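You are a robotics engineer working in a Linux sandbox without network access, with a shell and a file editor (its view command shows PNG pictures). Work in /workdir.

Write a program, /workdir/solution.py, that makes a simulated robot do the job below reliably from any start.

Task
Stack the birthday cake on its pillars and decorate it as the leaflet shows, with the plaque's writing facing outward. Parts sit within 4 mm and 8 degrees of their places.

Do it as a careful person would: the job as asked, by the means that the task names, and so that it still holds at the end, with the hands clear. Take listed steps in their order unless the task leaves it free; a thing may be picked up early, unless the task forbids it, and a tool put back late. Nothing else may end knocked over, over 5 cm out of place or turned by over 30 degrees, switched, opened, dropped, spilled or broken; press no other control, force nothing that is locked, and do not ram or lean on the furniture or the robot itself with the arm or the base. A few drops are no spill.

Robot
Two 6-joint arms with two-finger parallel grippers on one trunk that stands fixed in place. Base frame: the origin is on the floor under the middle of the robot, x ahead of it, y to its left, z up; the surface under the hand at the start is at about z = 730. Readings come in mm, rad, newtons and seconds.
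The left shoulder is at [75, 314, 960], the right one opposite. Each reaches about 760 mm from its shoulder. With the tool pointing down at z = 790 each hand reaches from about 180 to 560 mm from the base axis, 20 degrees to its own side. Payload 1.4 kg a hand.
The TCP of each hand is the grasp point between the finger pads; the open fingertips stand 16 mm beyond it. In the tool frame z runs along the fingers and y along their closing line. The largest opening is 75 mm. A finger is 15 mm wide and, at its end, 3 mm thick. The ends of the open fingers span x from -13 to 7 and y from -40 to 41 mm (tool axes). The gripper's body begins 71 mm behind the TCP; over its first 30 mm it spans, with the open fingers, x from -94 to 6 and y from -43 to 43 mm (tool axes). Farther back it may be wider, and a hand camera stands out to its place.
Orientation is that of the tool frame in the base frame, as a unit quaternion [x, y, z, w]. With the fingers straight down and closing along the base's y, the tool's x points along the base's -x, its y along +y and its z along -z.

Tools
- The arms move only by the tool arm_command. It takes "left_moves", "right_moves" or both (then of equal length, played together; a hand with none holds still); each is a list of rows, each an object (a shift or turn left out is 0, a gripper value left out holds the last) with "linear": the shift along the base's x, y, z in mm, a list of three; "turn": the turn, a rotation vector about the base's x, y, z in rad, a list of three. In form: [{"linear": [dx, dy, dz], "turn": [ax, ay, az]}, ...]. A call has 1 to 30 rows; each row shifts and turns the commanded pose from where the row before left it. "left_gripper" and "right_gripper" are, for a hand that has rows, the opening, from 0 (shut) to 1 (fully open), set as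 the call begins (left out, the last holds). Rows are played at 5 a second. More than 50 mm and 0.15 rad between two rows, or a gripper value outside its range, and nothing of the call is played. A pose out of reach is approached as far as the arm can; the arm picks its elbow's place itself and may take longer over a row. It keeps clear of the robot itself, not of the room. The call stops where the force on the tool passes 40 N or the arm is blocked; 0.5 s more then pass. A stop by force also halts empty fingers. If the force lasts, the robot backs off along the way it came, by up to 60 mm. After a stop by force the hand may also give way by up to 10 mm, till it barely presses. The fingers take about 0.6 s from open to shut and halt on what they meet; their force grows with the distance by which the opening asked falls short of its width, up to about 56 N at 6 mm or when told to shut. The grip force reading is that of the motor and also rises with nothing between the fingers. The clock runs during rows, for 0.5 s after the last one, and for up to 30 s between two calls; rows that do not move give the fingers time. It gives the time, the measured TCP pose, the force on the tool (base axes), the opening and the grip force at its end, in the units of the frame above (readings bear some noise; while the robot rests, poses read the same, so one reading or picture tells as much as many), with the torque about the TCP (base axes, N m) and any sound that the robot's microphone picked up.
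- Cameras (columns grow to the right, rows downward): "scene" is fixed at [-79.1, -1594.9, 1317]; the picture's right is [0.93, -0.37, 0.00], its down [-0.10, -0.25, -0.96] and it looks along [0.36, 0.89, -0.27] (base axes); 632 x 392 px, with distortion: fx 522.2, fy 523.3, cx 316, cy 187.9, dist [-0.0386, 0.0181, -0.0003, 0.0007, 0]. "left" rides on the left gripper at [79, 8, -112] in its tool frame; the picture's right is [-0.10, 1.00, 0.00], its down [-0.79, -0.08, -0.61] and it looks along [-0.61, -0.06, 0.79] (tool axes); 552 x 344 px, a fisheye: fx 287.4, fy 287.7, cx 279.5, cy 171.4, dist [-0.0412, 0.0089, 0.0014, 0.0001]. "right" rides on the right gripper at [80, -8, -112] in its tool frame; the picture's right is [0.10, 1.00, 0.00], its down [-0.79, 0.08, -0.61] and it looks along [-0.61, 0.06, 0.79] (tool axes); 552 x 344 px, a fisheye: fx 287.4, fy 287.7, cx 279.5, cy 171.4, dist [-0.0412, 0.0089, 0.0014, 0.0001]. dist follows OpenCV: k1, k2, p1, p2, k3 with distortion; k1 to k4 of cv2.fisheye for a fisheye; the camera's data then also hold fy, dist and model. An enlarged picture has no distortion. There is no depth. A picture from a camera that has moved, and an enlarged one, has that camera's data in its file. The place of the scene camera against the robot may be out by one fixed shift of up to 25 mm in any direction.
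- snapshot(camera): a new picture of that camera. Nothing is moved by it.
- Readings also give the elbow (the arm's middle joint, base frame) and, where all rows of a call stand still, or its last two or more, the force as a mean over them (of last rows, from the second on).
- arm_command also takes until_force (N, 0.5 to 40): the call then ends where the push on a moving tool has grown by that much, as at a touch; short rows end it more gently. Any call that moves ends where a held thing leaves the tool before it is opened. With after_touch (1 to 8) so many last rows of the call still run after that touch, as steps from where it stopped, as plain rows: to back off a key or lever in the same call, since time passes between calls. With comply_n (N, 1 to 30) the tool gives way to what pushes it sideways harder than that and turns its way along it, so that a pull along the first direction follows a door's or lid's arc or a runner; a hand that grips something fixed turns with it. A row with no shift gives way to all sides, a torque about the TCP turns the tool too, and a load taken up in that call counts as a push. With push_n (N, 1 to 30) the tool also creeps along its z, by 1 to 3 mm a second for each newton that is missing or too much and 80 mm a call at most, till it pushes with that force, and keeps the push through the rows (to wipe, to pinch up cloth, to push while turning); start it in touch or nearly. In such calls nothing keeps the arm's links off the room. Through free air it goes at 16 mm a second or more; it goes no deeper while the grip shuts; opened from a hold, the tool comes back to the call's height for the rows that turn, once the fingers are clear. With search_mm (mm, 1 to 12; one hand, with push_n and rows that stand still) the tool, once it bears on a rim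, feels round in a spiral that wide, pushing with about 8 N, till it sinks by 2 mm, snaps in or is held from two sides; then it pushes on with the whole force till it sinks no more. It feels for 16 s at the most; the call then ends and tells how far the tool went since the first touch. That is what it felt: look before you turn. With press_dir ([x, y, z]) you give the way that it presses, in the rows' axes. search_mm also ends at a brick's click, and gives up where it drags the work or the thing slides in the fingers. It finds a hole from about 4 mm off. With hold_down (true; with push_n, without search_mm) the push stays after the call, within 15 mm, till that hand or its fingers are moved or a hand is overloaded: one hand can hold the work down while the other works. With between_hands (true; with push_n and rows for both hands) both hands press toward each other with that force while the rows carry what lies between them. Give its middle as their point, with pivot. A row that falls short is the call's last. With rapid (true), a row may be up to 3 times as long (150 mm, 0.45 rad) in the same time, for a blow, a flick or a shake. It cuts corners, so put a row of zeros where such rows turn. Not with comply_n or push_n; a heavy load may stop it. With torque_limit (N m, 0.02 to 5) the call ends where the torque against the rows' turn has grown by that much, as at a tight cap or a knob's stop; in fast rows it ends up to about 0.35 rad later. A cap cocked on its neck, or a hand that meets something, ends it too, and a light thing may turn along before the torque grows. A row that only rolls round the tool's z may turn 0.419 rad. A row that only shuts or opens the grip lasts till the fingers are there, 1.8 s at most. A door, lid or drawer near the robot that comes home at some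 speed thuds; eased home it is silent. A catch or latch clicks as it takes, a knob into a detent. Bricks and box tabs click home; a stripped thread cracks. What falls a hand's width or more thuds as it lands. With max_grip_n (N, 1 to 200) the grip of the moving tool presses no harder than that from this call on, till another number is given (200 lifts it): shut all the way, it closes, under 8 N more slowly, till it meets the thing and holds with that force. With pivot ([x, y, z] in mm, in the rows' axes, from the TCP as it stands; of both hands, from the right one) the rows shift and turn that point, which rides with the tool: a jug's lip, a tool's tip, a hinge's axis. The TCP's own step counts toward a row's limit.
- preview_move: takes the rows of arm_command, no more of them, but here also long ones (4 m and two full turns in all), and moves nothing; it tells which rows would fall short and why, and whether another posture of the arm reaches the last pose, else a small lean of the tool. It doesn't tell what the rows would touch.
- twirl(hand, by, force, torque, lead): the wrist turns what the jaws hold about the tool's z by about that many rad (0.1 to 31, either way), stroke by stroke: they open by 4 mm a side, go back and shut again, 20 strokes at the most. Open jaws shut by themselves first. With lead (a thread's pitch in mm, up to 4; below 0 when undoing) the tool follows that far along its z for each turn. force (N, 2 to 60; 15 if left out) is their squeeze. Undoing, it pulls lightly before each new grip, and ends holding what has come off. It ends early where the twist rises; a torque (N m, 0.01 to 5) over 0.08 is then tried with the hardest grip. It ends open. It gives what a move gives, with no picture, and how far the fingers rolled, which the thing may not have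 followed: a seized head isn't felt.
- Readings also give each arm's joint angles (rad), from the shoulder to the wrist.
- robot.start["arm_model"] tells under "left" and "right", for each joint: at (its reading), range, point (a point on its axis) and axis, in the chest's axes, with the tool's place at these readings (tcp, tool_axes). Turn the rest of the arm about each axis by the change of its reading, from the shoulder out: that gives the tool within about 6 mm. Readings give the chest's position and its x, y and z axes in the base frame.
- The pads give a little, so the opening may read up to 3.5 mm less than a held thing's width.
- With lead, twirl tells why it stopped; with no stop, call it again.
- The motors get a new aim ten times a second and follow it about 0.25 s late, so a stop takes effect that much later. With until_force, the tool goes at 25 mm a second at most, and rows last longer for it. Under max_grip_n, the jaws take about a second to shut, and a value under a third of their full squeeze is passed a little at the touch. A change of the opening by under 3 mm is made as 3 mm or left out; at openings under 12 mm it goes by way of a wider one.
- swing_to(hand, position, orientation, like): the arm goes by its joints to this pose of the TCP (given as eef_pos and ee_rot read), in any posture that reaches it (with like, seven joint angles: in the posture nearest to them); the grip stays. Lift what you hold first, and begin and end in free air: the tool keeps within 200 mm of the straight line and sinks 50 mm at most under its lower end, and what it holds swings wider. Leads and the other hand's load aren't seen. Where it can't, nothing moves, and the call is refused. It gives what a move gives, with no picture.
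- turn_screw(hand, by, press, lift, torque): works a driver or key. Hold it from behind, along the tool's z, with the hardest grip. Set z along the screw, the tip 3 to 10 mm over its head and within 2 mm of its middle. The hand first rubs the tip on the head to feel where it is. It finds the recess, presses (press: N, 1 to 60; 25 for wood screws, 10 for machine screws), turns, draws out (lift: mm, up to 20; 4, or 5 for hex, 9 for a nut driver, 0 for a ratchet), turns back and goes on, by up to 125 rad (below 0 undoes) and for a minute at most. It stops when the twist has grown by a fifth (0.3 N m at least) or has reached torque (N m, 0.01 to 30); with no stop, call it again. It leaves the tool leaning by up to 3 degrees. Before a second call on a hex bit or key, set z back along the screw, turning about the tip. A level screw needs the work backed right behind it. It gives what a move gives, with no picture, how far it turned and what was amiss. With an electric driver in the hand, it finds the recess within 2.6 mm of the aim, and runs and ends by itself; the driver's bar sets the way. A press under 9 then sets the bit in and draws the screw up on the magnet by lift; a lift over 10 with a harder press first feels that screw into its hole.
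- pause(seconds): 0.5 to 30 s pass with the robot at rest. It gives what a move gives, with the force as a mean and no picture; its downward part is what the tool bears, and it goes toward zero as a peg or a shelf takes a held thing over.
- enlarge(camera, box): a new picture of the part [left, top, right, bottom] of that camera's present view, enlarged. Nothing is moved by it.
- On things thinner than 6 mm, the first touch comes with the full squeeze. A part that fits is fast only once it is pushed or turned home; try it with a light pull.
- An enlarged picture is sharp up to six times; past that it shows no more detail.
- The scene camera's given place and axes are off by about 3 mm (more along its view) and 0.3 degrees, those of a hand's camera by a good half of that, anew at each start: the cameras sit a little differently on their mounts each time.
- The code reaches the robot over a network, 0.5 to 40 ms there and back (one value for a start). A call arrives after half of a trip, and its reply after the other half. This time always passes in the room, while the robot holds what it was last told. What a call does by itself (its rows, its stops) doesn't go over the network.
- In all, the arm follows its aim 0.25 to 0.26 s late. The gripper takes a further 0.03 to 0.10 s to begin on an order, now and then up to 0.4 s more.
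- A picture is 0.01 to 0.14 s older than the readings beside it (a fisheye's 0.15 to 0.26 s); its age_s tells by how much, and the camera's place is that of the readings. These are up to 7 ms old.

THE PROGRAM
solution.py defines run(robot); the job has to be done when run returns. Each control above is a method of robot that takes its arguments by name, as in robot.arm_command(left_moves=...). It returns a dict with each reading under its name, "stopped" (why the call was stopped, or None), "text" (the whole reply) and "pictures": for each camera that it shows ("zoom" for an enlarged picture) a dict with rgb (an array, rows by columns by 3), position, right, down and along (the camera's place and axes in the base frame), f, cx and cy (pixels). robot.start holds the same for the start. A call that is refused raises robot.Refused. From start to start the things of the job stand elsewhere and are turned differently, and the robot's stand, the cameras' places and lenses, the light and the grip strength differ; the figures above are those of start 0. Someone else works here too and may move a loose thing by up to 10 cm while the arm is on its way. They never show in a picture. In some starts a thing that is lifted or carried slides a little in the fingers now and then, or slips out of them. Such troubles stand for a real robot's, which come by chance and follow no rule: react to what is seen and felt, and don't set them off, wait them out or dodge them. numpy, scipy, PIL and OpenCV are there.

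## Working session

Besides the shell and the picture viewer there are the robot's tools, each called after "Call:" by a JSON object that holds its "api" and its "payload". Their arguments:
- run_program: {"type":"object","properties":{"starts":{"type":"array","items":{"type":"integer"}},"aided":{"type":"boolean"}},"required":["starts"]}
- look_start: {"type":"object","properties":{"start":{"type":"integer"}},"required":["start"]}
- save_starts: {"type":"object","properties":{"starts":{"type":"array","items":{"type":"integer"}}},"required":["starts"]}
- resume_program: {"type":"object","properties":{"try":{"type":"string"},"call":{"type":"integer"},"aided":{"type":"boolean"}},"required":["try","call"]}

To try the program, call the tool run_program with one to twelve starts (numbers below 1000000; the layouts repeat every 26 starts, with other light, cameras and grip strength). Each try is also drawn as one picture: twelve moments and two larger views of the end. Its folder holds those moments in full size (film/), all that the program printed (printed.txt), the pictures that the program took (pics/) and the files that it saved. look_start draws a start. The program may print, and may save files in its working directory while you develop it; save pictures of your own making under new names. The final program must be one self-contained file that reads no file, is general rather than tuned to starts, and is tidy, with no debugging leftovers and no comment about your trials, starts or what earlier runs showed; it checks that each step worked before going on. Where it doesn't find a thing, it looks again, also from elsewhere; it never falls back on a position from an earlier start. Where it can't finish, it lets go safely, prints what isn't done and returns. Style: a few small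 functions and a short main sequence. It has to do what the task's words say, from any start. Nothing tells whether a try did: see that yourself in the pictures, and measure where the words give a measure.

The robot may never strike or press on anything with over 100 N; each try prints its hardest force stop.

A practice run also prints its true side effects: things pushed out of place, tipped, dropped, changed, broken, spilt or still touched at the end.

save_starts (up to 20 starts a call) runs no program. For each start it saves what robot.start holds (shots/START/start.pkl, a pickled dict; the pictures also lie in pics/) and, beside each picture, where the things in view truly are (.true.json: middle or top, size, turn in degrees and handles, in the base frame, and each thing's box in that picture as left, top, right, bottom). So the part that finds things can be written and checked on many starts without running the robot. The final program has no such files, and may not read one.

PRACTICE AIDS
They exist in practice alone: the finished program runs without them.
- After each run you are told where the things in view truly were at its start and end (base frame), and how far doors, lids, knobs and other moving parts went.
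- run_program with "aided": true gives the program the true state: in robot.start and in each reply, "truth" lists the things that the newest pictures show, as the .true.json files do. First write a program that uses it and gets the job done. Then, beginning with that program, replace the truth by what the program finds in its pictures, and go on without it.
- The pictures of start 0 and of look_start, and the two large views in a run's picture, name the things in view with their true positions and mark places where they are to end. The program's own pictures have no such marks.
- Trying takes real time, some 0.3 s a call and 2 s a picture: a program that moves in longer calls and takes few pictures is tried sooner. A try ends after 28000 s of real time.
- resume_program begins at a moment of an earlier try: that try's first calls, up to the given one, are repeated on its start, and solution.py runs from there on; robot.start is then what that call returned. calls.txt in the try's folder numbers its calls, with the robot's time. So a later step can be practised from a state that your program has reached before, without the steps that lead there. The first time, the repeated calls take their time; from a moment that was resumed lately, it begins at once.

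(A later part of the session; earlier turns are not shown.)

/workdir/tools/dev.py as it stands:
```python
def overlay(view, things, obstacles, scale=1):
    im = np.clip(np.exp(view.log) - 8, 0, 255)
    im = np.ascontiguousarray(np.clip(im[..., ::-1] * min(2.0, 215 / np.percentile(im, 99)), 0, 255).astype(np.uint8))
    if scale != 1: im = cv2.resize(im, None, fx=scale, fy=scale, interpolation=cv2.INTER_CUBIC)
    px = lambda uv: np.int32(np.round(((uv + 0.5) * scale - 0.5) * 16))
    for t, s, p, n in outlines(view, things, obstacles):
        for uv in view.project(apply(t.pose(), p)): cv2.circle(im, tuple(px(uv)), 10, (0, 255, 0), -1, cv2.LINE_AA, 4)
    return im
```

```bash
cd /workdir && cat src/6_parts.py
```

```text
# ---------------------------------------------------------------- placing parts

def rate(arm, room, pose, rise, sight):
    """How good a tool pose is, from `rise` above it down to it: by its clearance, view and joint angles."""
    q = arm.posture(raised(pose, rise))
    path = None if q is None else arm.line([pose], 25, q)
    if path is None:
        return -np.inf
    eye, spots = apply(pose, EYE), sight + np.outer([0, 12, 24], UP)
    blind = sum(hidden(eye, spots, room.things, margin=margin).sum() for margin in (2.0, 7.0))
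    stretched = max(0, 1 - min(q[2], path[-1][2])) + max(0, q[3] - 1.25)
    twisted = abs(path[-1][5]) + 2 * abs(path[-1][4] - np.pi / 2)
    gap = room.along([q] + path, 12.0)
    return min(gap, 4 * gap - 9) - blind - 20 * stretched - twisted


def choose(bench, arm, part, place, along=()):
    """The hand's pitch and its azimuths for taking the part, unless it has it, and for having it at the place.

    Where things go `along` with the part, the hand keeps its azimuth.
    """
    hold, best = HOLDS[part.name], (-np.inf,)
    ends, pitches = [(place, Clearance(bench, arm, hold.opening, but=[part, *along]))], hold.pitches
    if part.parent is arm:
        pitches = [np.degrees(np.arctan2(-part.local()[0, 2], -part.local()[2, 2]))]
    else:
        ends.insert(0, (part.pose(), Clearance(bench, arm, hold.opening, but=[part])))
    azimuths = [[bearing(T[:3, 0])] if part is bench.plaque else arm.azimuth((place if along else T)[:3, 3]) + np.arange(-75, 76, 15)
                for T, _ in ends]
    for rank, pitch in enumerate(pitches):
        scores = np.array([[rate(arm, room, frame(T[:3, 3] + UP * hold.height, pointing(azimuth, pitch)), hold.pin + 25, T[:3, 3] + UP * 4)
                            for azimuth in angles] for (T, room), angles in zip(ends, azimuths)])
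        first, last = [scores.min(0).argmax()] * 2 if along else scores.argmax(1)[[0, -1]]
        best = max(best, (min(scores[0, first], scores[-1, last]) - 0.4 * rank, pitch, azimuths[0][first], azimuths[-1][last]))
        if best[0] > 7:
            break
    print('  choose', part.name, np.round(best, 1))  # dev
    if best[0] < -6:
        raise Unreachable(f"there is no way to bring the {part.name} to its place")
    return best[1:]


def headroom(part):
    """How far the hand has to rise from its hold for the fingertips to clear the part."""
    return max(solid.points[:, 2].max() for solid in part.solids) - HOLDS[part.name].height + 22


def gripped(arm, part):
    return abs(arm.width - HOLDS[part.name].width) < 4


def grasp(bench, arm, part, azimuth, pitch):
    """Shut the fingers on a standing part; from then on the part belongs to the hand."""
    hold = HOLDS[part.name]
    pose = lambda height: frame(apply(part.pose(), UP * hold.height) + UP * height, pointing(azimuth, pitch))
    arm.grip(hold.opening)
    approach(bench, arm, part, pose(headroom(part) + 25))
    for height, aim, step, tries in ((headroom(part), headroom(part), 10, 1), (4, 0, 8, 4)):
        arm.move(pose(height), step=step)
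        fits = watch(bench, arm, part, pose(0)[:3, 3], 55)
        print(' fit', round(fits.get(part, 0), 2), end='')  # dev
        if fits.get(part, 0) < 0.3:
            raise Trouble(f"the {part.name} is not to be seen")
        arm.settle(pose(aim), tries=tries)
    print('  grasp err', difference(arm.pose(), pose(0))[:3], end='')  # dev
    arm.grip(0, hold.force)
    arm.grip(0, hold.force)
    print(' width', arm.width, 'cam', bench.belief.x[arm.camera.index][:3])  # dev
    if not gripped(arm, part):
        arm.grip(hold.opening)
        raise Trouble(f"the {part.name} is not in the fingers")
    on_tool = inv(arm.pose()) @ part.pose() @ frame(R=turned(azimuth - bearing(part.pose()[:3, 0])))
    on_tool[1, 3] -= apply(on_tool, UP * hold.height)[1]
    slacken(part.put(arm, on_tool, [0] * 6), GRASPED)


def draw_out(arm, part):
    start, pin = arm.pose(), HOLDS[part.name].pin
    arm.move(raised(start, pin + 4), step=4, learn=False)
    arm.move(raised(start, pin + 25), step=12)


def refit(bench, view, part):
    """Fit the held part in a picture; it may have slid or swung between the pads."""
    belief, obstacles, base, start = bench.belief, bench.obstacles(), part.base, part.local()
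    pivot, state = apply(start, UP * HOLDS[part.name].height), belief.save()
    slacken(part, BUMPED)
    guesses = [(track(view, [part], obstacles, belief.save()).get(part, 0) + 0.12, base, belief.save())]
    for angle in (0, 0.25, -0.25, 0.5, -0.5):
        belief.restore(state)
        slacken(part.put(view.arm, frame(pivot, rot([0, angle, 0])) @ frame(-pivot) @ start, [0] * 6), SLID)
        prior = belief.save()
        match(view, [part], obstacles, prior, 12)
        guesses.append((track(view, [part], obstacles, prior).get(part, 0), part.base, belief.save()))
    fit, part.base, state = max(guesses, key=lambda guess: guess[0])
    belief.restore(state)
    print('  refit', np.round([100 * g[0] for g in guesses]), difference(part.local(), start) * [1, 1, 1, 57, 57, 57])  # dev
    if fit < 0.35:
        raise Trouble(f"the {part.name} is not to be seen in the fingers")


class Insertion:
    """A held part on its way into a hole."""

    def __init__(self, bench, arm, part, support, seat, azimuth):
        self.bench, self.arm, self.part, self.support, self.seat, self.azimuth = bench, arm, part, support, seat, azimuth
        self.pin, self.felt = HOLDS[part.name].pin, np.zeros(3)

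    def hole(self):
        return apply(self.support.pose(), self.seat)

    def on_tool(self):
        """The part's pose in the tool frame: as it is seen, shifted by what has been felt."""
        return frame(self.felt) @ self.part.local()

    def tip(self):
        return apply(self.on_tool(), -UP * self.pin)

    def miss(self):
        return apply(self.arm.pose(), self.tip()) - self.hole()

    def pose(self, height, way=UP):
        """The tool pose that has the part upright with the pin's tip so high over the hole."""
        azimuth = bearing(self.support.pose()[:3, 0]) if self.part is self.bench.plaque else self.azimuth
        return frame(self.hole() + way * height + UP * self.pin, turned(azimuth)) @ inv(self.on_tool())

    def sight(self):
        root_of(self.support).loosen([0.4, 0.4, 0, 0, 0, 0])
        fits = watch(self.bench, self.arm, self.support, self.hole() + UP * 12, 62)
        print(' fits', round(fits.get(self.part, 0), 2), round(fits.get(self.support, 0), 2), end='')  # dev
        if fits.pop(self.part, 1) < 0.3 or np.mean(list(fits.values()) or 1) < 0.35:
            raise Trouble(f"the {self.part.name} or its hole is not where it should be")

    def line_up(self):
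        """Hover over the hole until the pictures agree, then dip the tip into it."""
        arm, slant = self.arm, self.arm.slant(self.hole())
        arm.move(self.pose(9, slant), step=8)
        for _ in range(4):
            self.sight()
            before = self.miss()
            print('   hover', (before - slant * before[2])[:2], round(before[2], 1), end='')  # dev
            arm.settle(self.pose(np.clip(before[2], 4, 8), slant), self.tip())
            print(' ->', (self.miss() - slant * self.miss()[2])[:2], round(self.miss()[2], 1))  # dev
            if norm(self.miss() - before) < 2.5:
                break
        arm.nudge(self.pose(-3, slant), self.tip(), learn=False)

    def lower(self, depth, force, step):
        self.arm.haul(self.arm.pose(), self.pose(-depth), self.tip(), -force * UP, step)

    def enter(self):
        """Press lightly, and tell whether the pin has sunk in."""
        print('   in', self.miss(), end='')  # dev
        self.lower(10, 1.5, 3)
        print(self.miss(), end='')  # dev
        if self.miss()[2] > -6.5:
            self.arm.shake()
            print(' shaken', self.miss(), end='')  # dev
        self.bench.belief.loosen(self.arm.drift, self.arm.DRIFT / 2)
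        slacken(self.part, BUMPED)
        self.sight()
        print(' seen', self.miss(), np.degrees(self.part.pose()[:2, 2]), end='')  # dev
        return self.miss()[2] < -5 and norm(self.miss()[:2]) < 6.5

    def push_home(self):
        self.lower(self.pin, 2, 4)
        print('   down', self.miss() + UP * self.pin, end='')  # dev
        for _ in range(3):
            self.lower(self.pin, 5, 5)
            print('   pushed', self.miss() + UP * self.pin, self.arm.load(self.tip()))  # dev
            if self.miss()[2] + self.pin < 3.5 + norm(self.felt) and norm(self.miss()[:2]) < 9:
                return True
            self.arm.shake()
        return False

    def back_off(self):
        """Lift the pin. Where it has met the surface, that tells its distance better than a picture can."""
        height, sight = self.miss()[2], self.tip() - EYE
        if height > -8:
            self.felt = self.felt - sight * np.clip(0.8 * (height + 0.5), -3, 3) / (self.arm.pose()[2, :3] @ sight)
        print('\n  MISSED', round(height, 1), self.felt)  # dev
        self.arm.move(raised(self.arm.pose(), 8 - min(height, 0)), step=4, learn=False)


def let_go(bench, arm, part, support, seat):
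    """Open the fingers, lift the hand off and see that the part sits in its place."""
    arm.relax()
    arm.grip(HOLDS[part.name].opening)
    spin = bearing((inv(support.pose()) @ part.pose())[:3, 0]) * (part is not bench.plaque)
    part.put(support, frame(seat, turned(spin)), [0.3, 0.3, 1.5, 0.025, 0.025, 0.02])
    arm.move(raised(arm.pose(), headroom(part) + 8), step=8)
    fits = watch(bench, arm, part, apply(part.pose(), UP * 15), 60)
    print('  left', round(fits.get(part, 0), 2), bench.belief.x[part.index][:3], np.degrees(bench.belief.x[part.index][3:]))  # dev
    if fits.get(part, 0) < 0.35:
        find(bench, arm, root_of(part))
        if watch(bench, arm, part, apply(part.pose(), UP * 15), 60).get(part, 1) < 0.3:
            part.put(None, part.pose(), LOST)
            raise Hopeless(f"the {part.name} does not sit in its place")


def set_in(bench, arm, part, support, seat, azimuth):
    insertion = Insertion(bench, arm, part, support, seat, azimuth)
    refit(bench, approach(bench, arm, support, insertion.pose(25)), part)
    for _ in range(4):
        insertion.line_up()
        if insertion.enter() and insertion.push_home():
            return let_go(bench, arm, part, support, seat)
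        insertion.back_off()
    raise Trouble(f"the {part.name} does not go into its hole")


def transfer(bench, arm, name, support, seat):
    """Fill the seat with the part in the hand, or else with the nearest free one of that name that gives no trouble."""
    if any(thing.parent is support and norm(thing.base[:3, 3] - seat) < 1 for thing in bench.things):
        return
    free = bench.held(arm) or [thing for thing in bench.things if thing.name == name and thing.parent in (bench.block, bench.tray)]
    if not free:
        raise Hopeless(f"no {name} is left")
    park(bench, bench.other(arm))
    part = min(free, key=lambda thing: (bench.tries[thing] // 3, norm(thing.pose()[:3, 3] - arm.points[0])))
    pitch, taking, setting = choose(bench, arm, part, support.pose() @ frame(seat))
    if part.parent is not arm:
        bench.tries[part] += 1
        grasp(bench, arm, part, taking, pitch)
        draw_out(arm, part)
    set_in(bench, arm, part, support, seat, setting)


def put_back(bench, arm):
    """Return the part in the hand, if there is one, to where it came from."""
    for part in bench.held(arm):
        holder, seat = bench.homes[part]
        set_in(bench, arm, part, holder, seat, choose(bench, arm, part, holder.pose() @ frame(seat))[2])


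def withdraw(bench, arm):
    """Lift the hand clear after a mishap. A part that has left its fingers is looked for where it came from."""
    for part in bench.held(arm):
        if not gripped(arm, part):
            part.put(bench.homes[part][0], frame(bench.homes[part][1]), SEATED)
    room = Clearance(bench, arm, load=bench.held(arm))
    with contextlib.suppress(Trouble):
        for _ in range(6):
            if room.at(arm.q) < 10:
                arm.move(raised(arm.pose(), 15), step=4, learn=False)
```

```bash
cd /workdir && cat src/7_slide.py src/8_tier.py src/9_main.py
```

```text
# ---------------------------------------------------------------- sliding things over the table

def dragged(pose, seat, shifts):
    """Where the large tier's middle ends, and how far it is turned, when the pillar in that seat makes the shifts."""
    handle, angle = apply(pose, seat)[:2] + shifts, np.full(len(shifts), np.radians(bearing(pose[:3, :3] @ seat)))
    radius, friction_radius = norm(seat), 112
    for _ in range(10):
        sideways = np.cos(angle) * shifts[:, 1] - np.sin(angle) * shifts[:, 0]
        angle = angle + radius * sideways / 10 / (radius ** 2 + friction_radius ** 2)
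    return handle - radius * np.c_[np.cos(angle), np.sin(angle)], (np.degrees(angle) - bearing(seat) + 180) % 360 - 180


def best_drag(cake, seat, goal, yaw):
    """The shift of a pillar that brings the large tier nearest to the goal and yaw: (miss, shift, new pose)."""
    shifts = box(np.arange(-250, 251, 5), np.arange(-120, 121, 5), [0])
    middles, yaws = dragged(cake.pose(), seat, shifts[:, :2])
    misses = norm(np.c_[(middles - goal) / [12, 12], (yaws - yaw) / 6], axis=1)
    k = misses.argmin()
    return misses[k], shifts[k], frame([*middles[k], cake.pose()[2, 3]], turned(yaws[k]))


def free_spot(wish, radius, *things):
    """The spot on the table nearest to the wish that has none of the things within the radius."""
    spots = box(np.arange(-10, 121, 5), np.arange(-80, 81, 5), [TABLE + 10]) + [*wish, 0]
    gaps = [thing.solids[0].distance(apply(inv(thing.pose()), spots)) for thing in things]
    return spots[np.argmin(norm(spots[:, :2] - wish, axis=1) + 5 * np.maximum(0, radius - np.min(gaps, 0))), :2]


def drag(bench, arm, pillar, seat, goal, yaw):
    """Draw the large tier along by the pillar in the hand, stretch by stretch."""
    cake, start, peg, force = bench.cake, arm.pose(), pillar.local()[:3, 3], 7.0
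    for _ in range(8):
        shift = best_drag(cake, seat, goal, yaw)[1]
        if norm(shift) < 13:
            return
        before, way = pillar.pose()[:3, 3], shift / norm(shift)
        here = frame((before - apply(start, peg)) * [1, 1, 0]) @ start
        try:
            arm.haul(here, frame(way * min(norm(shift), 70)) @ here, peg, force * way - UP)
        finally:
            moved = (pillar.pose()[:3, 3] - before) * [1, 1, 0]
            (middle,), (angle,) = dragged(cake.pose(), seat, moved[None, :2])
            cake.put(None, frame([*middle, TABLE + 90], turned(angle)), [4, 4, 0.4, 0, 0, 0]).loosen([0, 0, 0, 0, 0, 0.1], seat)
        force = np.clip(arm.load(peg) @ way, 5, 11) if norm(moved) > 20 else force + 0.5
        confirm(bench, View(arm, cake.pose()[:3, 3], 130), cake)
        print('   drag', shift, moved, arm.load(peg), np.round([*middle, angle]), cake.pose()[:2, 3], round(bearing(cake.pose()[:3, 0])))  # dev


def slide_cake(bench, wish, yaw, handles=3):
    """Slide the large tier toward that spot and yaw, by so many of its pillars in turn."""
    arm, cake, goal = bench.right, bench.cake, free_spot(wish, 158, bench.stand, bench.tray, bench.block)
    pillars = [pillar for pillar in bench.pillars if pillar.parent is cake and bench.tier.parent is not cake]
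    for _ in range(handles if pillars else 0):
        if norm([*(cake.pose()[:2, 3] - goal) / 12, (bearing(cake.pose()[:3, 0]) - yaw) / 6]) < 1.6:
            return
        put_back(bench, arm)
        park(bench, bench.left)
        pillar = min(pillars, key=lambda pillar: best_drag(cake, pillar.base[:3, 3], goal, yaw)[0])
        seat = pillar.base[:3, 3]
        pitch, taking, _ = choose(bench, arm, pillar, best_drag(cake, seat, goal, yaw)[2] @ frame(seat), bench.group(cake))
        grasp(bench, arm, pillar, taking, pitch)
        try:
            drag(bench, arm, pillar, seat, goal, yaw)
        finally:
            let_go(bench, arm, pillar, cake, seat)


def shove(bench, thing, goal, force):
    """Draw the stand to the goal, with the open fingers cupped round the top edge of it or of the tier on it."""
    arm, stand, point = bench.right, bench.stand, np.array([5, 0, 1.0])
    way = lambda: (np.r_[goal, 0] - thing.pose()[:3, 3]) * [1, 1, 0]

    def stride():
        """The next stretch of the way, bent round the large tier."""
        step = way() * min(1, 60 / norm(way()))
        radial = (thing.pose()[:3, 3] + step - bench.cake.pose()[:3, 3]) * [1, 1, 0]
        return step + radial * max(0, 215 / norm(radial) - 1)

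    def pose(gap, pitch, skew):
        away = bearing(-stride()) + skew
        return frame(thing.pose()[:3, 3] + polar(50.5 + gap, away, -3), pointing(away, pitch)) @ frame(-point)

    def merit(pitch, skew):
        ends = pose(14, pitch, skew), frame(way()) @ pose(0, pitch, skew)
        return min(rate(arm, room, T, 30, T[:3, 3]) for T in ends) - pitch / 10 - skew ** 2 / 100

    if norm(way()) < 16:
        return
    park(bench, bench.left)
    arm.grip(70)
    room = Clearance(bench, arm, but=[thing, stand])
    lean = max(itertools.product(range(10, 50, 5), (0, 12, -12, 24, -24)), key=lambda lean: merit(*lean))
    print('  lean', lean, round(max(merit(*lean), -99), 1))  # dev
    if merit(*lean) < -12:
        raise Unreachable("there is no way to slide the stand")
    approach(bench, arm, thing, raised(pose(14, *lean), 30))
    arm.move(pose(14, *lean), step=8)
    watch(bench, arm, stand, thing.pose()[:3, 3], 90)
    arm.settle(pose(9, *lean), point, tries=2)
    bench.homes.setdefault(stand, (None, stand.pose()[:3, 3]))
    for _ in range(8):
        if norm(way()) < 12:
            break
        start, ahead = pose(0, *lean), stride() / norm(stride())
        poses = glide(arm.pose(), start, 2) + glide(start, frame(stride()) @ start, 5)
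        drive({arm: arm.strained(poses, point, force * (ahead - UP * np.tan(np.radians(lean[0]))))})
        moved = (apply(arm.pose(), point) - apply(start, point)) * [1, 1, 0]
        stand.put(None, frame(moved) @ stand.pose(), [4, 4, 0.3, 0, 0, 0.06])
        confirm(bench, View(arm, thing.pose()[:3, 3], 90), stand)
        print('   shove', lean, moved, arm.load(point), stand.pose()[:2, 3], round(bearing(stand.pose()[:3, 0])))  # dev
    arm.relax()
    arm.move(frame(-10 * arm.pose()[:3, 0] * [1, 1, 0] + 5 * UP) @ arm.pose(), raised(arm.pose(), 30), step=8)
    if norm(way()) > 25:
        raise Trouble("the stand does not follow the hand")


# ---------------------------------------------------------------- carrying the small tier

def upright(T):
    return frame(T[:3, 3], turned(bearing(T[:3, 0])))


class Slot:
    """A hand turned on its side. The plate's rim lies on its lower finger, and the upper one keeps it there.

    The fingers never shut on the plate, as they would crush it. The hand may swing about the point of contact.
    """

    GAP, SLOPE, SQUEEZE, OUT = 14.0, 30, 2.2, 35

    def __init__(self, arm, angle, roll, swing, weight):
        self.arm, self.outward, self.weight, self.engaged = arm, polar(1, angle), weight, False
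        self.axes, self.usual, self.swing = pointing(angle + 180, 90 - self.SLOPE, roll), swing, swing
        self.point = np.array([-2, -np.sign(self.axes[2, 1]) * self.GAP / 2, 7])

    def hand(self, contact, yaw):
        """The tool pose that has the rim at that point, with the tier at that yaw."""
        swing = rot([0, -np.sign(self.point[1]) * np.radians(self.swing), 0])
        return frame(contact, turned(yaw) @ self.axes @ swing) @ frame(-self.point)

    def pose(self, place, out):
        return self.hand(apply(upright(place), (84 + out) * self.outward + PLATE_BOTTOM * UP), bearing(place[:3, 0]))

    def suit(self, bench, place, lift):
        """Choose the swing that leaves the arm most to spare with the tier at that place and lifted off it."""
        arm, room = self.arm, Clearance(bench, self.arm, self.GAP, but=[bench.tier])

        def strain(swing):
            self.swing = swing
            path = [arm.posture(self.pose(raised(place, up), out)) for up, out in ((0, self.OUT), (0, 0), (lift, 0))]
            if any(q is None for q in path):
                return np.inf
            elbow, slack = np.array(path)[:, 2], np.minimum(path - arm.range[:, 0], arm.range[:, 1] - path).min()
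            excess = np.array([1.05 - elbow.min(), elbow.max() - 2.45, 0.35 - slack]).clip(0)
            return 30 * excess.sum() - room.along(path, 14.0) + 0.3 * abs(swing - self.usual)

        print('  suit', arm.side, np.round([strain(s) for s in self.usual + np.arange(-10, 11, 2)]), end='')  # dev
        self.swing = min(self.usual + np.arange(-10, 11, 2), key=strain)
        print(self.swing)  # dev

    def contact(self):
        return apply(self.arm.pose(), self.point)

    def holds(self, tier):
        """Is the lower finger's tip under the plate?"""
        tip = apply(inv(tier.pose()) @ self.arm.pose(), [1.5, self.point[1], 14.6])
        print('   tip', self.arm.side, round(norm(tip[:2]), 1), round(tip[2] - PLATE_BOTTOM, 1), end='')  # dev
        return norm(tip[:2]) < 82 and tip[2] < PLATE_BOTTOM + 2

    def enter(self, bench):
        arm, tier = self.arm, bench.tier
        self.suit(bench, tier.pose(), 135)
        arm.grip(24)
        approach(bench, arm, tier, self.pose(tier.pose(), self.OUT))
        self.engaged = True
        for out in (22, 10, 2):
            arm.move(self.pose(tier.pose(), out), step=5)
            fits = watch(bench, arm, tier, apply(tier.pose(), 54 * self.outward + PLATE_BOTTOM * UP), 70)
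            print('   slot', arm.side, out, difference(arm.pose(), self.pose(tier.pose(), out))[:3], round(fits.get(tier, 0), 2), end='')  # dev
            if fits.get(tier, 0) < 0.5:
                raise Trouble("the small tier is not where it should be")
            arm.settle(self.pose(tier.pose(), out), self.point)
            print(' ->', difference(arm.pose(), self.pose(tier.pose(), out))[:3], arm.q.round(2).tolist())  # dev
        arm.grip(self.GAP)

    def plan(self, contact, yaw, steps, share):
        """Commands that bring the rim's place to that point, with the tier at that yaw."""
        start, goal = self.arm.pose() @ frame(self.point), self.hand(contact, yaw) @ frame(self.point)
        poses = [between(start, goal, s) @ frame(-self.point) for s in np.linspace(0, 1, steps)]
        return self.arm.strained(poses, self.point, share[0] * self.weight * UP - share[1] * self.SQUEEZE * turned(yaw) @ self.outward)

    def loosen(self, tier):
        self.arm.relax()
        self.arm.grip(22)

    def leave(self, tier):
        self.arm.move(frame(self.OUT * upright(tier.pose())[:3, :3] @ self.outward) @ self.arm.pose(), step=5)


def bear(bench, slots, goal, step=6.0, share=(1, 1), learn=True):
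    """Carry the small tier on both hands to the goal, then look where it is.

    `share` is the part of its weight that the hands bear, and of their push toward each other.
    """
    tier = bench.tier
    before = np.array([slot.contact() for slot in slots])
    aims = apply(goal @ inv(tier.pose()), before)
    yaw = bearing(aims[0] - aims[1]) - bearing(slots[0].outward)
    steps = max(4, int(norm(aims - before, axis=1).max() / step) + 2)
    try:
        drive({slot.arm: slot.plan(aim, yaw, steps, share) for slot, aim in zip(slots, aims)})
    finally:
        after = np.array([slot.contact() for slot in slots])
        old, new = (ends[0] - ends[1] for ends in (before, after))
        motion = frame(after.mean(0), rot(np.cross(old, new) / norm(old) / norm(new))) @ frame(-before.mean(0))
        tier.put(None, motion @ tier.pose(), [4, 4, 4, 0.03, 0.03, 0.005])
    print('  bear', (after - aims).round(1).tolist(), 'gap', round(norm(new), 1), 'load', [slot.arm.load(slot.point).round(1).tolist() for slot in slots], [round(slot.arm.q[2], 2) for slot in slots])  # dev
    fits = []
    for slot, aim, reached in zip(slots, aims, after):
        slot.weight = np.clip(slot.weight + learn * 0.05 * (aim - reached)[2], 1.5, 4.5)
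        view, prior, obstacles = View(slot.arm, tier.pose()[:3, 3] - 50 * UP, 130), bench.belief.save(), bench.obstacles()
        match(view, [tier], obstacles, prior, 9)
        fits.append(track(view, [tier] + bench.group(bench.cake), obstacles, prior).get(tier, 0))
    print(np.round(100 * np.array(fits)), tier.pose()[:3, 3], np.degrees(rotvec(tier.pose()[:3, :3])), [slot.holds(tier) for slot in slots])  # dev
    if max(fits) < 0.4:
        raise Trouble("the small tier is not to be seen on the hands")


def rest_on(bench, support, seat):
    bench.found.discard(bench.tier)
    bench.tier.put(support, frame(seat), [1.2, 1.2, 0.5, 0.005, 0.005, 0.02])


def take_up(bench, slots):
    """Lift the small tier a little, its studs still in the stand, and set it down again unless both hands have it."""
    tier, start = bench.tier, bench.tier.pose()
    bench.found.add(tier.put(None, start, NUDGED))
    try:
        for height, share in ((0, 0.3), (10, 1)):
            bear(bench, slots, raised(start, height), 3, (share, 1), learn=height > 0)
            if not all(slot.holds(tier) for slot in slots):
                raise Trouble("a finger is not under the small tier's plate")
    except Trouble:
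        with contextlib.suppress(Trouble):
            bear(bench, slots, start, 3, (0, 0.4), learn=False)
        rest_on(bench, *bench.homes[tier])
        raise
    bear(bench, slots, raised(start, 25), 3)


def land(bench, slots, support, seat):
    """Carry the small tier over to the support and lower its studs into their sockets."""
    tier = bench.tier
    place = lambda height: raised(support.pose() @ frame(seat), height)
    studs = lambda: apply(tier.pose() - place(0), np.array(PILLAR_SEATS) - 74 * UP)
    bear(bench, slots, raised(upright(tier.pose()), max(0, 38 - studs()[:, 2].mean())))
    for slot in slots:
        slot.suit(bench, place(0), 38)
    bear(bench, slots, raised(between(tier.pose(), place(38), 0.5), max(0, studs()[:, 2].mean() - 38) / 2))
    bear(bench, slots, place(38))
    for _ in range(4):
        for _ in range(4):
            bear(bench, slots, place(22), 3, learn=False)
            print('   studs', studs().round(1).tolist())  # dev
            if norm(studs()[:, :2], axis=1).max() < 2:
                break
        bear(bench, slots, place(4), 3, learn=False)
        print('   studs', studs().round(1).tolist())  # dev
        if studs()[:, 2].max() < 10:
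            bear(bench, slots, place(-1), 3, (0, 0.4), learn=False)
            print('   studs', studs().round(1).tolist())  # dev
            return rest_on(bench, support, seat)
    raise Trouble("the small tier's studs do not find their sockets")


def stack(bench):
    """Lift the small tier off its stand with both hands and set it on the pillars, or else back on the stand."""
    tier = bench.tier
    angle = 104 - (bearing(tier.pose()[:3, 0]) + bearing(bench.cake.pose()[:3, 0])) / 2
    slots = [Slot(bench.right, angle - 180, 90, -22, 2.5), Slot(bench.left, angle, -90, -15, 3.3)]
    try:
        for slot in slots:
            slot.enter(bench)
        take_up(bench, slots)
        land(bench, slots, bench.cake, UP * (PILLAR_HEIGHT - PLATE_BOTTOM))
    except Trouble as trouble:
        print('TROUBLE in stack', trouble)  # dev
        with contextlib.suppress(Trouble):
            if tier.parent is None:
                land(bench, slots, *bench.homes[tier])
        raise trouble if tier.parent else Hopeless(str(trouble))
    finally:
        for action, slot in itertools.product((Slot.loosen, Slot.leave), slots):
            with contextlib.suppress(Trouble):
                if slot.engaged:
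                    action(slot, tier)
    fits = [watch(bench, slot.arm, tier, tier.pose()[:3, 3] - 60 * UP, 130).get(tier, 0) for slot in slots]
    print('  stacked', np.round(100 * np.array(fits)), bench.belief.x[tier.index] * [1, 1, 1, 57, 57, 57])  # dev
    if max(fits) < 0.5:
        raise Hopeless("the small tier does not sit on the pillars")


# ---------------------------------------------------------------- the job
# The large tier stands beyond the reach of the hands, so it is slid to where each step can be done: (spot, yaw).

FOR_PILLARS, FOR_ROSES, FOR_PLAQUE = ([430, -35], 0), ([350, -20], -3), ([435, -35], 0)
FOR_STACKING, STAND_BESIDE = [298, -62], [205, -68]


def survey(bench):
    for arm, things in ((bench.left, (bench.tray, bench.cake)), (bench.right, (bench.cake, bench.stand, bench.block))):
        for thing in things:
            find(bench, arm, thing)
    bench.beyond.base = frame([450, bench.block.pose()[1, 3], TABLE])
    bench.found.add(bench.beyond)


def set_part(bench, arm, name, support, seat, station=None):
    """Set a part into its seat; if that is out of reach, slide the large tier to the station for the next try."""
    try:
        transfer(bench, arm, name, support, seat)
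    except Unreachable:
        if station:
            slide_cake(bench, *station)
        raise


def draw_nearer(bench, pillars):
    """Slide the large tier nearer by the pillars that it has so far; one pillar alone turns it as well."""
    x, y = bench.cake.pose()[:2, 3]
    slide_cake(bench, *[([x - 75, y], -15, 1), ([x - 75, (y - 35) / 2], 0, 1), FOR_ROSES][pillars - 1])


def check_writing(bench):
    """See that the outer face of the plaque shows light letters on the chocolate."""
    arm, plaque = bench.right, bench.plaque
    if plaque.parent is bench.cake:
        view = View(arm, apply(plaque.pose(), 17 * UP), 60)
        face = view.project(apply(plaque.pose(), box([-2.5], range(-18, 19), range(8, 27))))
        shades = ndimage.map_coordinates(view.channel("light"), face.T[::-1], order=1)
        print('  writing', np.ptp(np.percentile(shades, [10, 90])))  # dev
        if np.ptp(np.percentile(shades, [10, 90])) < 1.5:
            raise Hopeless("no writing shows on its outer face")


def set_tier(bench):
    """Bring both tiers to where the two hands reach them together, and stack them.

    A far stand is first drawn straight toward the arm, as it would turn if it were drawn sideways from there.
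    """
    x, y = bench.stand.pose()[:2, 3]
    if x > 556:
        shove(bench, bench.tier, free_spot([520, y + 15], 90, bench.block), 3.5)
    slide_cake(bench, FOR_STACKING, bearing(bench.tier.pose()[:3, 0]))
    shove(bench, bench.tier, bench.cake.pose()[:2, 3] + STAND_BESIDE, 3.5)
    stack(bench)


def return_stand(bench):
    """Slide the empty stand back to where it stood, or as near to that as the arm reaches."""
    if bench.stand not in bench.homes:
        return
    find(bench, bench.right, bench.stand)
    for short in range(0, 61, 12):
        with contextlib.suppress(Unreachable):
            return shove(bench, bench.stand, bench.homes[bench.stand][1][:2] - [short, 0], 1.0)
    raise Hopeless("its place is out of reach")


def leaflet(bench):
    """The steps in order: what each one is, whether later ones depend on it, and how it is done."""
    left, right, cake, tier = bench.left, bench.right, bench.cake, bench.tier
    yield "finding the things", True, survey, ()
    for number, seat in enumerate(PILLAR_SEATS[::-1], 1):
        yield f"pillar {number}", True, set_part, (right, "pillar", cake, seat, FOR_PILLARS)
        yield f"drawing the cake nearer by pillar {number}", False, draw_nearer, (number,)
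    for colour, seats in ROSE_SEATS.items():
        for number, seat in enumerate(seats, 1):
            yield f"{colour} rose {number}", False, set_part, (left, f"{colour} rose", cake, seat, FOR_ROSES)
    yield "the plaque", False, set_part, (right, "plaque", cake, PLAQUE_SEAT, FOR_PLAQUE)
    yield "the plaque facing outward", False, check_writing, ()
    yield "the small tier", True, set_tier, ()
    yield "the crown", False, set_part, (left, "crown", tier, np.zeros(3))
    for number, seat in enumerate(CANDLE_SEATS, 1):
        yield f"candle {number}", False, set_part, (left, "candle", tier, seat)
    yield "putting the stand back", False, return_stand, ()


def persist(bench, step, *args, tries=7):
    """Do a step. After a mishap the hands withdraw, what has been moved is sought, and the step is taken up again."""
    for left in reversed(range(tries)):
        try:
            return step(bench, *args)
        except Trouble as trouble:
            print('TROUBLE', repr(trouble))  # dev
            withdraw(bench, bench.left)
            withdraw(bench, bench.right)
            if isinstance(trouble, Hopeless) or not left:
                raise
            if isinstance(trouble, Moved):
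                find(bench, trouble.arm, trouble.thing)


def clear_hands(bench):
    """Put back what a hand still holds, open both hands and take them away."""
    for arm in (bench.left, bench.right):
        with contextlib.suppress(Trouble):
            persist(bench, put_back, arm, tries=3)
        with contextlib.suppress(Trouble):
            for part in bench.held(arm):
                arm.grip(HOLDS[part.name].opening)
                part.put(None, part.pose(), LOST)
            persist(bench, park, arm, tries=3)


def run(robot):
    bench, blocked = Bench(robot), False
    for words, needed, step, args in leaflet(bench):
        try:
            if blocked:
                raise Hopeless("an earlier step is missing")
            persist(bench, step, *args)
        except Trouble as trouble:
            print(f"Not done: {words}: {trouble}")
            blocked = blocked or needed
            clear_hands(bench)
    clear_hands(bench)
```

```bash
cd /workdir && cat build.sh && cat tools/run9.py tools/brief.sh && wc -l tools/dev.py tools/log.py && cat src/[1-9]_*.py | grep -v '# dev$' > /tmp/tidy.py && python3 -m py_compile /tmp/tidy.py && wc /tmp/tidy.py && grep -n "print" /tmp/tidy.py; python3 -m pyflakes /tmp/tidy.py 2>&1 | head; ./build.sh tools/dev.py tools/log.py tools/run9.py; wc solution.py
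```

```text
#!/bin/bash
# build.sh [extra files]: joins the sources into solution.py
cat src/[1-9]_*.py "$@" > solution.py
def tr(bench):
    t=bench.left.robot.snapshot(camera='scene').get('truth',[]); print('  TRUE',[(x['name'][:5],x['centre'],x['yaw']+90) for x in t if 'tier' in x['name']])
import builtins as _b
_LOG=[]
def print(*a,**k):
    text=' '.join(map(str,a))+k.get('end','\n'); _LOG.append(text)
    if text.startswith(('Not done','CRASH','TROUBLE')): _b.print(text,end='')
    if text.startswith(('MARK','END')): open('log.txt','w').write(''.join(_LOG))
_leaflet=leaflet
def leaflet(bench):
    go='FROM' not in globals()
    for item in _leaflet(bench):
        if go:
            print('STEP',item[0]); yield item; mark(bench,item[0].replace(' ','_'))
            if item[0].replace(' ','_')==globals().get('UNTIL'): return
        go=go or item[0].replace(' ','_')==FROM
_run=run
def run(robot):
    global Bench
    import traceback
    if 'STATE' in globals():
        b=restore(robot); Bench=lambda r:b
    try: _run(robot)
    except Exception as e: print('CRASH',traceback.format_exc())
    finally: dump(); print('END')
#!/bin/bash
# brief.sh RUN: one line per try with the unusual events
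for d in runs/$1_*; do echo "$d: $(awk '/^STEP/{s=$0; sub(/STEP /,"",s)} /MISSED/{m[s]++} /TROUBLE/{t[s]++} END{for(k in m) printf "miss %s x%d; ",k,m[k]; for(k in t) printf "TROUBLE %s x%d; ",k,t[k]}' $d/log.txt) $(grep -h -o "writing [0-9].[0-9]" $d/log.txt) $(grep -h -o "stacked.*" $d/log.txt)"; done
   8 tools/dev.py
  58 tools/log.py
  66 total
 1625  9886 79015 /tmp/tidy.py
1622:            print(f"Not done: {words}: {trouble}")
python3.13: No module named pyflakes
 1749 10734 87072 solution.py
```

Call:
{"api": "run_program", "payload": {"starts": [103,90,100,95,105,108]}}

```text
start 103: the program ran to its end; ended at 1810 s after 869 calls; force stops 0; side effects: none; picture: runs/049_start103/film.png
truly, at the start (base frame, mm): large cake tier middle [601.0, 6.0, 775.0], turned -87.0 degrees; small cake tier middle [603.0, -249.0, 807.0], turned -90.0 degrees; pink sugar rose middle [434.0, 435.0, 760.0], turned -82.0 degrees; yellow sugar rose middle [441.0, 384.0, 760.0], turned -82.0 degrees; pink sugar rose middle [449.0, 333.0, 760.0], turned -82.0 degrees; yellow sugar rose middle [456.0, 281.0, 760.0], turned -82.0 degrees; yellow sugar rose middle [464.0, 230.0, 760.0], turned -82.0 degrees; pink sugar rose middle [484.0, 443.0, 760.0], turned -82.0 degrees; yellow sugar rose middle [492.0, 391.0, 760.0], turned -82.0 degrees; pink sugar rose middle [499.0, 340.0, 760.0], turned -82.0 degrees; gold crown middle [507.0, 288.0, 765.0], turned -82.0 degrees; blue candle middle [514.0, 237.0, 782.0], turned -82.0 degrees; blue candle middle [535.0, 450.0, 782.0], turned -82.0 degrees; blue candle middle [542.0, 399.0, 782.0], turned -82.0 degrees; blue candle middle [550.0, 347.0, 782.0], turned -82.0 degrees; blue candle middle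 [557.0, 296.0, 782.0], turned -82.0 degrees
truly, at the end (base frame, mm): large cake tier middle [304.0, -66.0, 774.0], turned -100.0 degrees; small cake tier middle [304.0, -65.0, 903.0], turned -99.0 degrees; pink sugar rose middle [365.0, 5.0, 817.0], turned -150.0 degrees; yellow sugar rose middle [385.0, -113.0, 817.0], turned -117.0 degrees; pink sugar rose middle [337.0, -154.0, 817.0], turned -147.0 degrees; yellow sugar rose middle [396.0, -50.0, 817.0], turned -82.0 degrees; yellow sugar rose middle [273.0, -154.0, 817.0], turned -139.0 degrees; yellow sugar rose middle [305.0, 28.0, 817.0], turned 170.0 degrees; pink sugar rose middle [224.0, -114.0, 817.0], turned 128.0 degrees; gold crown middle [303.0, -65.0, 943.0], turned -107.0 degrees; blue candle middle [318.0, -104.0, 960.0], turned -100.0 degrees; blue candle middle [262.0, -58.0, 960.0], turned -147.0 degrees; blue candle middle [277.0, -98.0, 960.0], turned -141.0 degrees; blue candle middle [345.0, -72.0, 960.0], turned -140.0 degrees; blue candle middle [330.0, -32.0, 960.0], turned -130.0 degrees; blue candle middle [288.0, -26.0, 960.0], turned -127.0 degrees
TROUBLE Hopeless('no writing shows on its outer face')
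Not done: the plaque facing outward: no writing shows on its outer face
TROUBLE Trouble('the right arm cannot reach')

start 90: the program ran to its end; ended at 1795 s after 875 calls; force stops 0; side effects: none; picture: runs/049_start90/film.png
truly, at the start (base frame, mm): large cake tier middle [630.0, -40.0, 775.0], turned -94.0 degrees; small cake tier middle [558.0, -297.0, 807.0], turned -93.0 degrees; pink sugar rose middle [507.0, 382.0, 760.0], turned -101.0 degrees; yellow sugar rose middle [497.0, 331.0, 760.0], turned -101.0 degrees; pink sugar rose middle [487.0, 280.0, 760.0], turned -101.0 degrees; yellow sugar rose middle [477.0, 229.0, 760.0], turned -101.0 degrees; yellow sugar rose middle [468.0, 178.0, 760.0], turned -101.0 degrees; pink sugar rose middle [557.0, 372.0, 760.0], turned -101.0 degrees; yellow sugar rose middle [547.0, 321.0, 760.0], turned -101.0 degrees; pink sugar rose middle [537.0, 270.0, 760.0], turned -101.0 degrees; gold crown middle [527.0, 219.0, 765.0], turned -101.0 degrees; blue candle middle [518.0, 168.0, 782.0], turned -101.0 degrees; blue candle middle [607.0, 363.0, 782.0], turned -101.0 degrees; blue candle middle [597.0, 311.0, 782.0], turned -101.0 degrees; blue candle middle [587.0, 260.0, 782.0], turned -101.0 degrees; blue candle middle [577.0, 209.0, 782.0], turned -101.0 degrees
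truly, at the end (base frame, mm): large cake tier middle [311.0, -57.0, 775.0], turned -94.0 degrees; small cake tier middle [311.0, -56.0, 904.0], turned -94.0 degrees; pink sugar rose middle [364.0, 21.0, 818.0], turned -152.0 degrees; yellow sugar rose middle [288.0, -148.0, 818.0], turned -152.0 degrees; pink sugar rose middle [352.0, -142.0, 818.0], turned -155.0 degrees; yellow sugar rose middle [397.0, -95.0, 818.0], turned -110.0 degrees; yellow sugar rose middle [401.0, -31.0, 818.0], turned -82.0 degrees; pink sugar rose middle [244.0, 8.0, 818.0], turned -122.0 degrees; yellow sugar rose middle [302.0, 36.0, 818.0], turned 164.0 degrees; pink sugar rose middle [235.0, -112.0, 818.0], turned 137.0 degrees; gold crown middle [311.0, -57.0, 944.0], turned -101.0 degrees; blue candle middle [329.0, -94.0, 961.0], turned -113.0 degrees; blue candle middle [292.0, -19.0, 961.0], turned -163.0 degrees; blue candle middle [269.0, -54.0, 961.0], turned -165.0 degrees; blue candle middle [334.0, -22.0, 961.0], turned -147.0 degrees; blue candle middle [353.0, -60.0, 961.0], turned -141.0 degrees

start 100: the program ran to its end; ended at 1109 s after 531 calls; force stops 0; side effects: none; picture: runs/049_start100/film.png
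truly, at the start (base frame, mm): large cake tier middle [646.0, 15.0, 775.0], turned -85.0 degrees; small cake tier middle [511.0, -252.0, 807.0], turned -90.0 degrees; pink sugar rose middle [435.0, 418.0, 760.0], turned -88.0 degrees; yellow sugar rose middle [437.0, 366.0, 760.0], turned -88.0 degrees; pink sugar rose middle [439.0, 314.0, 760.0], turned -88.0 degrees; yellow sugar rose middle [441.0, 262.0, 760.0], turned -88.0 degrees; yellow sugar rose middle [443.0, 210.0, 760.0], turned -88.0 degrees; pink sugar rose middle [486.0, 420.0, 760.0], turned -88.0 degrees; yellow sugar rose middle [488.0, 368.0, 760.0], turned -88.0 degrees; pink sugar rose middle [490.0, 316.0, 760.0], turned -88.0 degrees; gold crown middle [492.0, 264.0, 765.0], turned -88.0 degrees; blue candle middle [494.0, 212.0, 782.0], turned -88.0 degrees; blue candle middle [537.0, 421.0, 782.0], turned -88.0 degrees; blue candle middle [539.0, 370.0, 782.0], turned -88.0 degrees; blue candle middle [541.0, 318.0, 782.0], turned -88.0 degrees; blue candle middle [543.0, 266.0, 782.0], turned -88.0 degrees
truly, at the end (base frame, mm): large cake tier middle [308.0, -59.0, 775.0], turned -93.0 degrees; small cake tier middle [511.0, -252.0, 807.0], turned -90.0 degrees; pink sugar rose middle [360.0, 19.0, 818.0], turned -150.0 degrees; yellow sugar rose middle [398.0, -33.0, 818.0], turned -85.0 degrees; pink sugar rose middle [351.0, -143.0, 818.0], turned -148.0 degrees; yellow sugar rose middle [395.0, -96.0, 818.0], turned -148.0 degrees; yellow sugar rose middle [287.0, -151.0, 818.0], turned -125.0 degrees; pink sugar rose middle [240.0, 4.0, 818.0], turned -136.0 degrees; yellow sugar rose middle [297.0, 34.0, 818.0], turned 166.0 degrees; pink sugar rose middle [234.0, -116.0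, 818.0], turned 141.0 degrees; gold crown middle [492.0, 264.0, 765.0], turned -88.0 degrees; blue candle middle [494.0, 212.0, 782.0], turned -88.0 degrees; blue candle middle [537.0, 421.0, 782.0], turned -88.0 degrees; blue candle middle [539.0, 370.0, 782.0], turned -88.0 degrees; blue candle middle [541.0, 318.0, 782.0], turned -88.0 degrees; blue candle middle [543.0, 266.0, 782.0], turned -88.0 degrees
TROUBLE Trouble('the right arm cannot reach')
TROUBLE Trouble('the right arm cannot reach')
TROUBLE Trouble('the right arm cannot reach')
TROUBLE Trouble('the right arm cannot reach')
TROUBLE Trouble('the right arm cannot reach')
TROUBLE Trouble('the right arm cannot reach')
TROUBLE Trouble('the right arm cannot reach')
Not done: the plaque: the right arm cannot reach
TROUBLE Unreachable('there is no way to slide the stand')
TROUBLE Unreachable('there is no way to slide the stand')
TROUBLE Unreachable('there is no way to slide the stand')
TROUBLE Unreachable('there is no way to slide the stand')
TROUBLE Unreachable('there is no way to slide the stand')
TROUBLE Unreachable('there is no way to slide the stand')
TROUBLE Unreachable('there is no way to slide the stand')
Not done: the small tier: there is no way to slide the stand
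Not done: the crown: an earlier step is missing
Not done: candle 1: an earlier step is missing
Not done: candle 2: an earlier step is missing
Not done: candle 3: an earlier step is missing
Not done: candle 4: an earlier step is missing
Not done: candle 5: an earlier step is missing
Not done: candle 6: an earlier step is missing
Not done: putting the stand back: an earlier step is missing

start 95: the program ran to its end; ended at 1729 s after 846 calls; force stops 0; side effects: none; picture: runs/049_start95/film.png
truly, at the start (base frame, mm): large cake tier middle [585.0, -43.0, 775.0], turned -88.0 degrees; small cake tier middle [528.0, -294.0, 807.0], turned -86.0 degrees; pink sugar rose middle [463.0, 350.0, 760.0], turned -88.0 degrees; yellow sugar rose middle [464.0, 298.0, 760.0], turned -88.0 degrees; pink sugar rose middle [466.0, 246.0, 760.0], turned -88.0 degrees; yellow sugar rose middle [467.0, 194.0, 760.0], turned -88.0 degrees; yellow sugar rose middle [469.0, 142.0, 760.0], turned -88.0 degrees; pink sugar rose middle [514.0, 351.0, 760.0], turned -88.0 degrees; yellow sugar rose middle [515.0, 299.0, 760.0], turned -88.0 degrees; pink sugar rose middle [517.0, 247.0, 760.0], turned -88.0 degrees; gold crown middle [518.0, 195.0, 765.0], turned -88.0 degrees; blue candle middle [520.0, 143.0, 782.0], turned -88.0 degrees; blue candle middle [565.0, 353.0, 782.0], turned -88.0 degrees; blue candle middle [566.0, 301.0, 782.0], turned -88.0 degrees; blue candle middle [568.0, 249.0, 782.0], turned -88.0 degrees; blue candle middle [569.0, 197.0, 782.0], turned -88.0 degrees
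truly, at the end (base frame, mm): large cake tier middle [316.0, -56.0, 775.0], turned -90.0 degrees; small cake tier middle [316.0, -56.0, 904.0], turned -90.0 degrees; pink sugar rose middle [363.0, -138.0, 818.0], turned -150.0 degrees; yellow sugar rose middle [404.0, -90.0, 818.0], turned -149.0 degrees; pink sugar rose middle [364.0, 24.0, 818.0], turned -120.0 degrees; yellow sugar rose middle [405.0, -25.0, 818.0], turned -176.0 degrees; yellow sugar rose middle [300.0, -149.0, 818.0], turned -128.0 degrees; pink sugar rose middle [244.0, -117.0, 818.0], turned 140.0 degrees; yellow sugar rose middle [301.0, 36.0, 818.0], turned -179.0 degrees; pink sugar rose middle [245.0, 4.0, 818.0], turned -107.0 degrees; gold crown middle [316.0, -57.0, 944.0], turned -99.0 degrees; blue candle middle [337.0, -93.0, 961.0], turned -94.0 degrees; blue candle middle [295.0, -93.0, 961.0], turned -169.0 degrees; blue candle middle [358.0, -57.0, 961.0], turned -124.0 degrees; blue candle middle [337.0, -20.0, 961.0], turned -130.0 degrees; blue candle middle [274.0, -56.0, 961.0], turned -127.0 degrees

start 105: the program ran to its end; ended at 1770 s after 878 calls; force stops 0; side effects: none; picture: runs/049_start105/film.png
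truly, at the start (base frame, mm): large cake tier middle [588.0, -30.0, 775.0], turned -93.0 degrees; small cake tier middle [442.0, -281.0, 807.0], turned -89.0 degrees; pink sugar rose middle [491.0, 395.0, 760.0], turned -102.0 degrees; yellow sugar rose middle [481.0, 344.0, 760.0], turned -102.0 degrees; pink sugar rose middle [470.0, 293.0, 760.0], turned -102.0 degrees; yellow sugar rose middle [459.0, 242.0, 760.0], turned -102.0 degrees; yellow sugar rose middle [449.0, 191.0, 760.0], turned -102.0 degrees; pink sugar rose middle [541.0, 385.0, 760.0], turned -102.0 degrees; yellow sugar rose middle [531.0, 334.0, 760.0], turned -102.0 degrees; pink sugar rose middle [520.0, 283.0, 760.0], turned -102.0 degrees; gold crown middle [509.0, 232.0, 765.0], turned -102.0 degrees; blue candle middle [499.0, 181.0, 782.0], turned -102.0 degrees; blue candle middle [591.0, 374.0, 782.0], turned -102.0 degrees; blue candle middle [580.0, 323.0, 782.0], turned -102.0 degrees; blue candle middle [570.0, 272.0, 782.0], turned -102.0 degrees; blue candle middle [559.0, 221.0, 782.0], turned -102.0 degrees
truly, at the end (base frame, mm): large cake tier middle [303.0, -62.0, 775.0], turned -95.0 degrees; small cake tier middle [303.0, -62.0, 904.0], turned -95.0 degrees; pink sugar rose middle [227.0, -116.0, 818.0], turned 119.0 degrees; yellow sugar rose middle [279.0, -153.0, 818.0], turned -173.0 degrees; pink sugar rose middle [358.0, 15.0, 818.0], turned -152.0 degrees; yellow sugar rose middle [394.0, -38.0, 818.0], turned 159.0 degrees; yellow sugar rose middle [388.0, -102.0, 818.0], turned -154.0 degrees; pink sugar rose middle [541.0, 385.0, 760.0], turned -102.0 degrees; yellow sugar rose middle [296.0, 31.0, 818.0], turned 158.0 degrees; pink sugar rose middle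 [238.0, 5.0, 818.0], turned -117.0 degrees; gold crown middle [304.0, -62.0, 944.0], turned -103.0 degrees; blue candle middle [321.0, -101.0, 961.0], turned -114.0 degrees; blue candle middle [285.0, -25.0, 961.0], turned -166.0 degrees; blue candle middle [262.0, -59.0, 961.0], turned 177.0 degrees; blue candle middle [327.0, -28.0, 961.0], turned -151.0 degrees; blue candle middle [280.0, -97.0, 961.0], turned -140.0 degrees
TROUBLE Trouble('the left arm cannot reach')
TROUBLE Unreachable('there is no way to bring the pink rose to its place')
TROUBLE Unreachable('there is no way to bring the pink rose to its place')
TROUBLE Unreachable('there is no way to bring the pink rose to its place')
TROUBLE Unreachable('there is no way to bring the pink rose to its place')
TROUBLE Unreachable('there is no way to bring the pink rose to its place')
TROUBLE Unreachable('there is no way to bring the pink rose to its place')
Not done: pink rose 1: there is no way to bring the pink rose to its place

start 108: the program ran to its end; ended at 1791 s after 869 calls; force stops 0; side effects: none; picture: runs/049_start108/film.png
truly, at the start (base frame, mm): large cake tier middle [604.0, -46.0, 775.0], turned -89.0 degrees; small cake tier middle [551.0, -301.0, 807.0], turned -90.0 degrees; pink sugar rose middle [410.0, 340.0, 760.0], turned -72.0 degrees; yellow sugar rose middle [425.0, 290.0, 760.0], turned -72.0 degrees; pink sugar rose middle [441.0, 241.0, 760.0], turned -72.0 degrees; yellow sugar rose middle [457.0, 191.0, 760.0], turned -72.0 degrees; yellow sugar rose middle [473.0, 142.0, 760.0], turned -72.0 degrees; pink sugar rose middle [458.0, 356.0, 760.0], turned -72.0 degrees; yellow sugar rose middle [474.0, 306.0, 760.0], turned -72.0 degrees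; pink sugar rose middle [490.0, 257.0, 760.0], turned -72.0 degrees; gold crown middle [506.0, 207.0, 765.0], turned -72.0 degrees; blue candle middle [522.0, 158.0, 782.0], turned -72.0 degrees; blue candle middle [507.0, 371.0, 782.0], turned -72.0 degrees; blue candle middle [523.0, 322.0, 782.0], turned -72.0 degrees; blue candle middle [539.0, 272.0, 782.0], turned -72.0 degrees; blue candle middle [554.0, 223.0, 782.0], turned -72.0 degrees
truly, at the end (base frame, mm): large cake tier middle [312.0, -57.0, 775.0], turned -95.0 degrees; small cake tier middle [311.0, -57.0, 904.0], turned -96.0 degrees; pink sugar rose middle [351.0, -143.0, 818.0], turned -87.0 degrees; yellow sugar rose middle [396.0, -98.0, 818.0], turned -135.0 degrees; pink sugar rose middle [366.0, 19.0, 818.0], turned -105.0 degrees; yellow sugar rose middle [402.0, -34.0, 818.0], turned -55.0 degrees; yellow sugar rose middle [305.0, 36.0, 818.0], turned -155.0 degrees; pink sugar rose middle [235.0, -111.0, 818.0], turned 158.0 degrees; yellow sugar rose middle [287.0, -148.0, 818.0], turned -134.0 degrees; pink sugar rose middle [246.0, 10.0, 818.0], turned -120.0 degrees; gold crown middle [312.0, -57.0, 944.0], turned -100.0 degrees; blue candle middle [336.0, -22.0, 961.0], turned -107.0 degrees; blue candle middle [329.0, -95.0, 961.0], turned -104.0 degrees; blue candle middle [353.0, -61.0, 961.0], turned -121.0 degrees; blue candle middle [287.0, -91.0, 961.0], turned -110.0 degrees; blue candle middle [270.0, -52.0, 961.0], turned -138.0 degrees
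TROUBLE Unreachable('there is no way to bring the yellow rose to its place')
```

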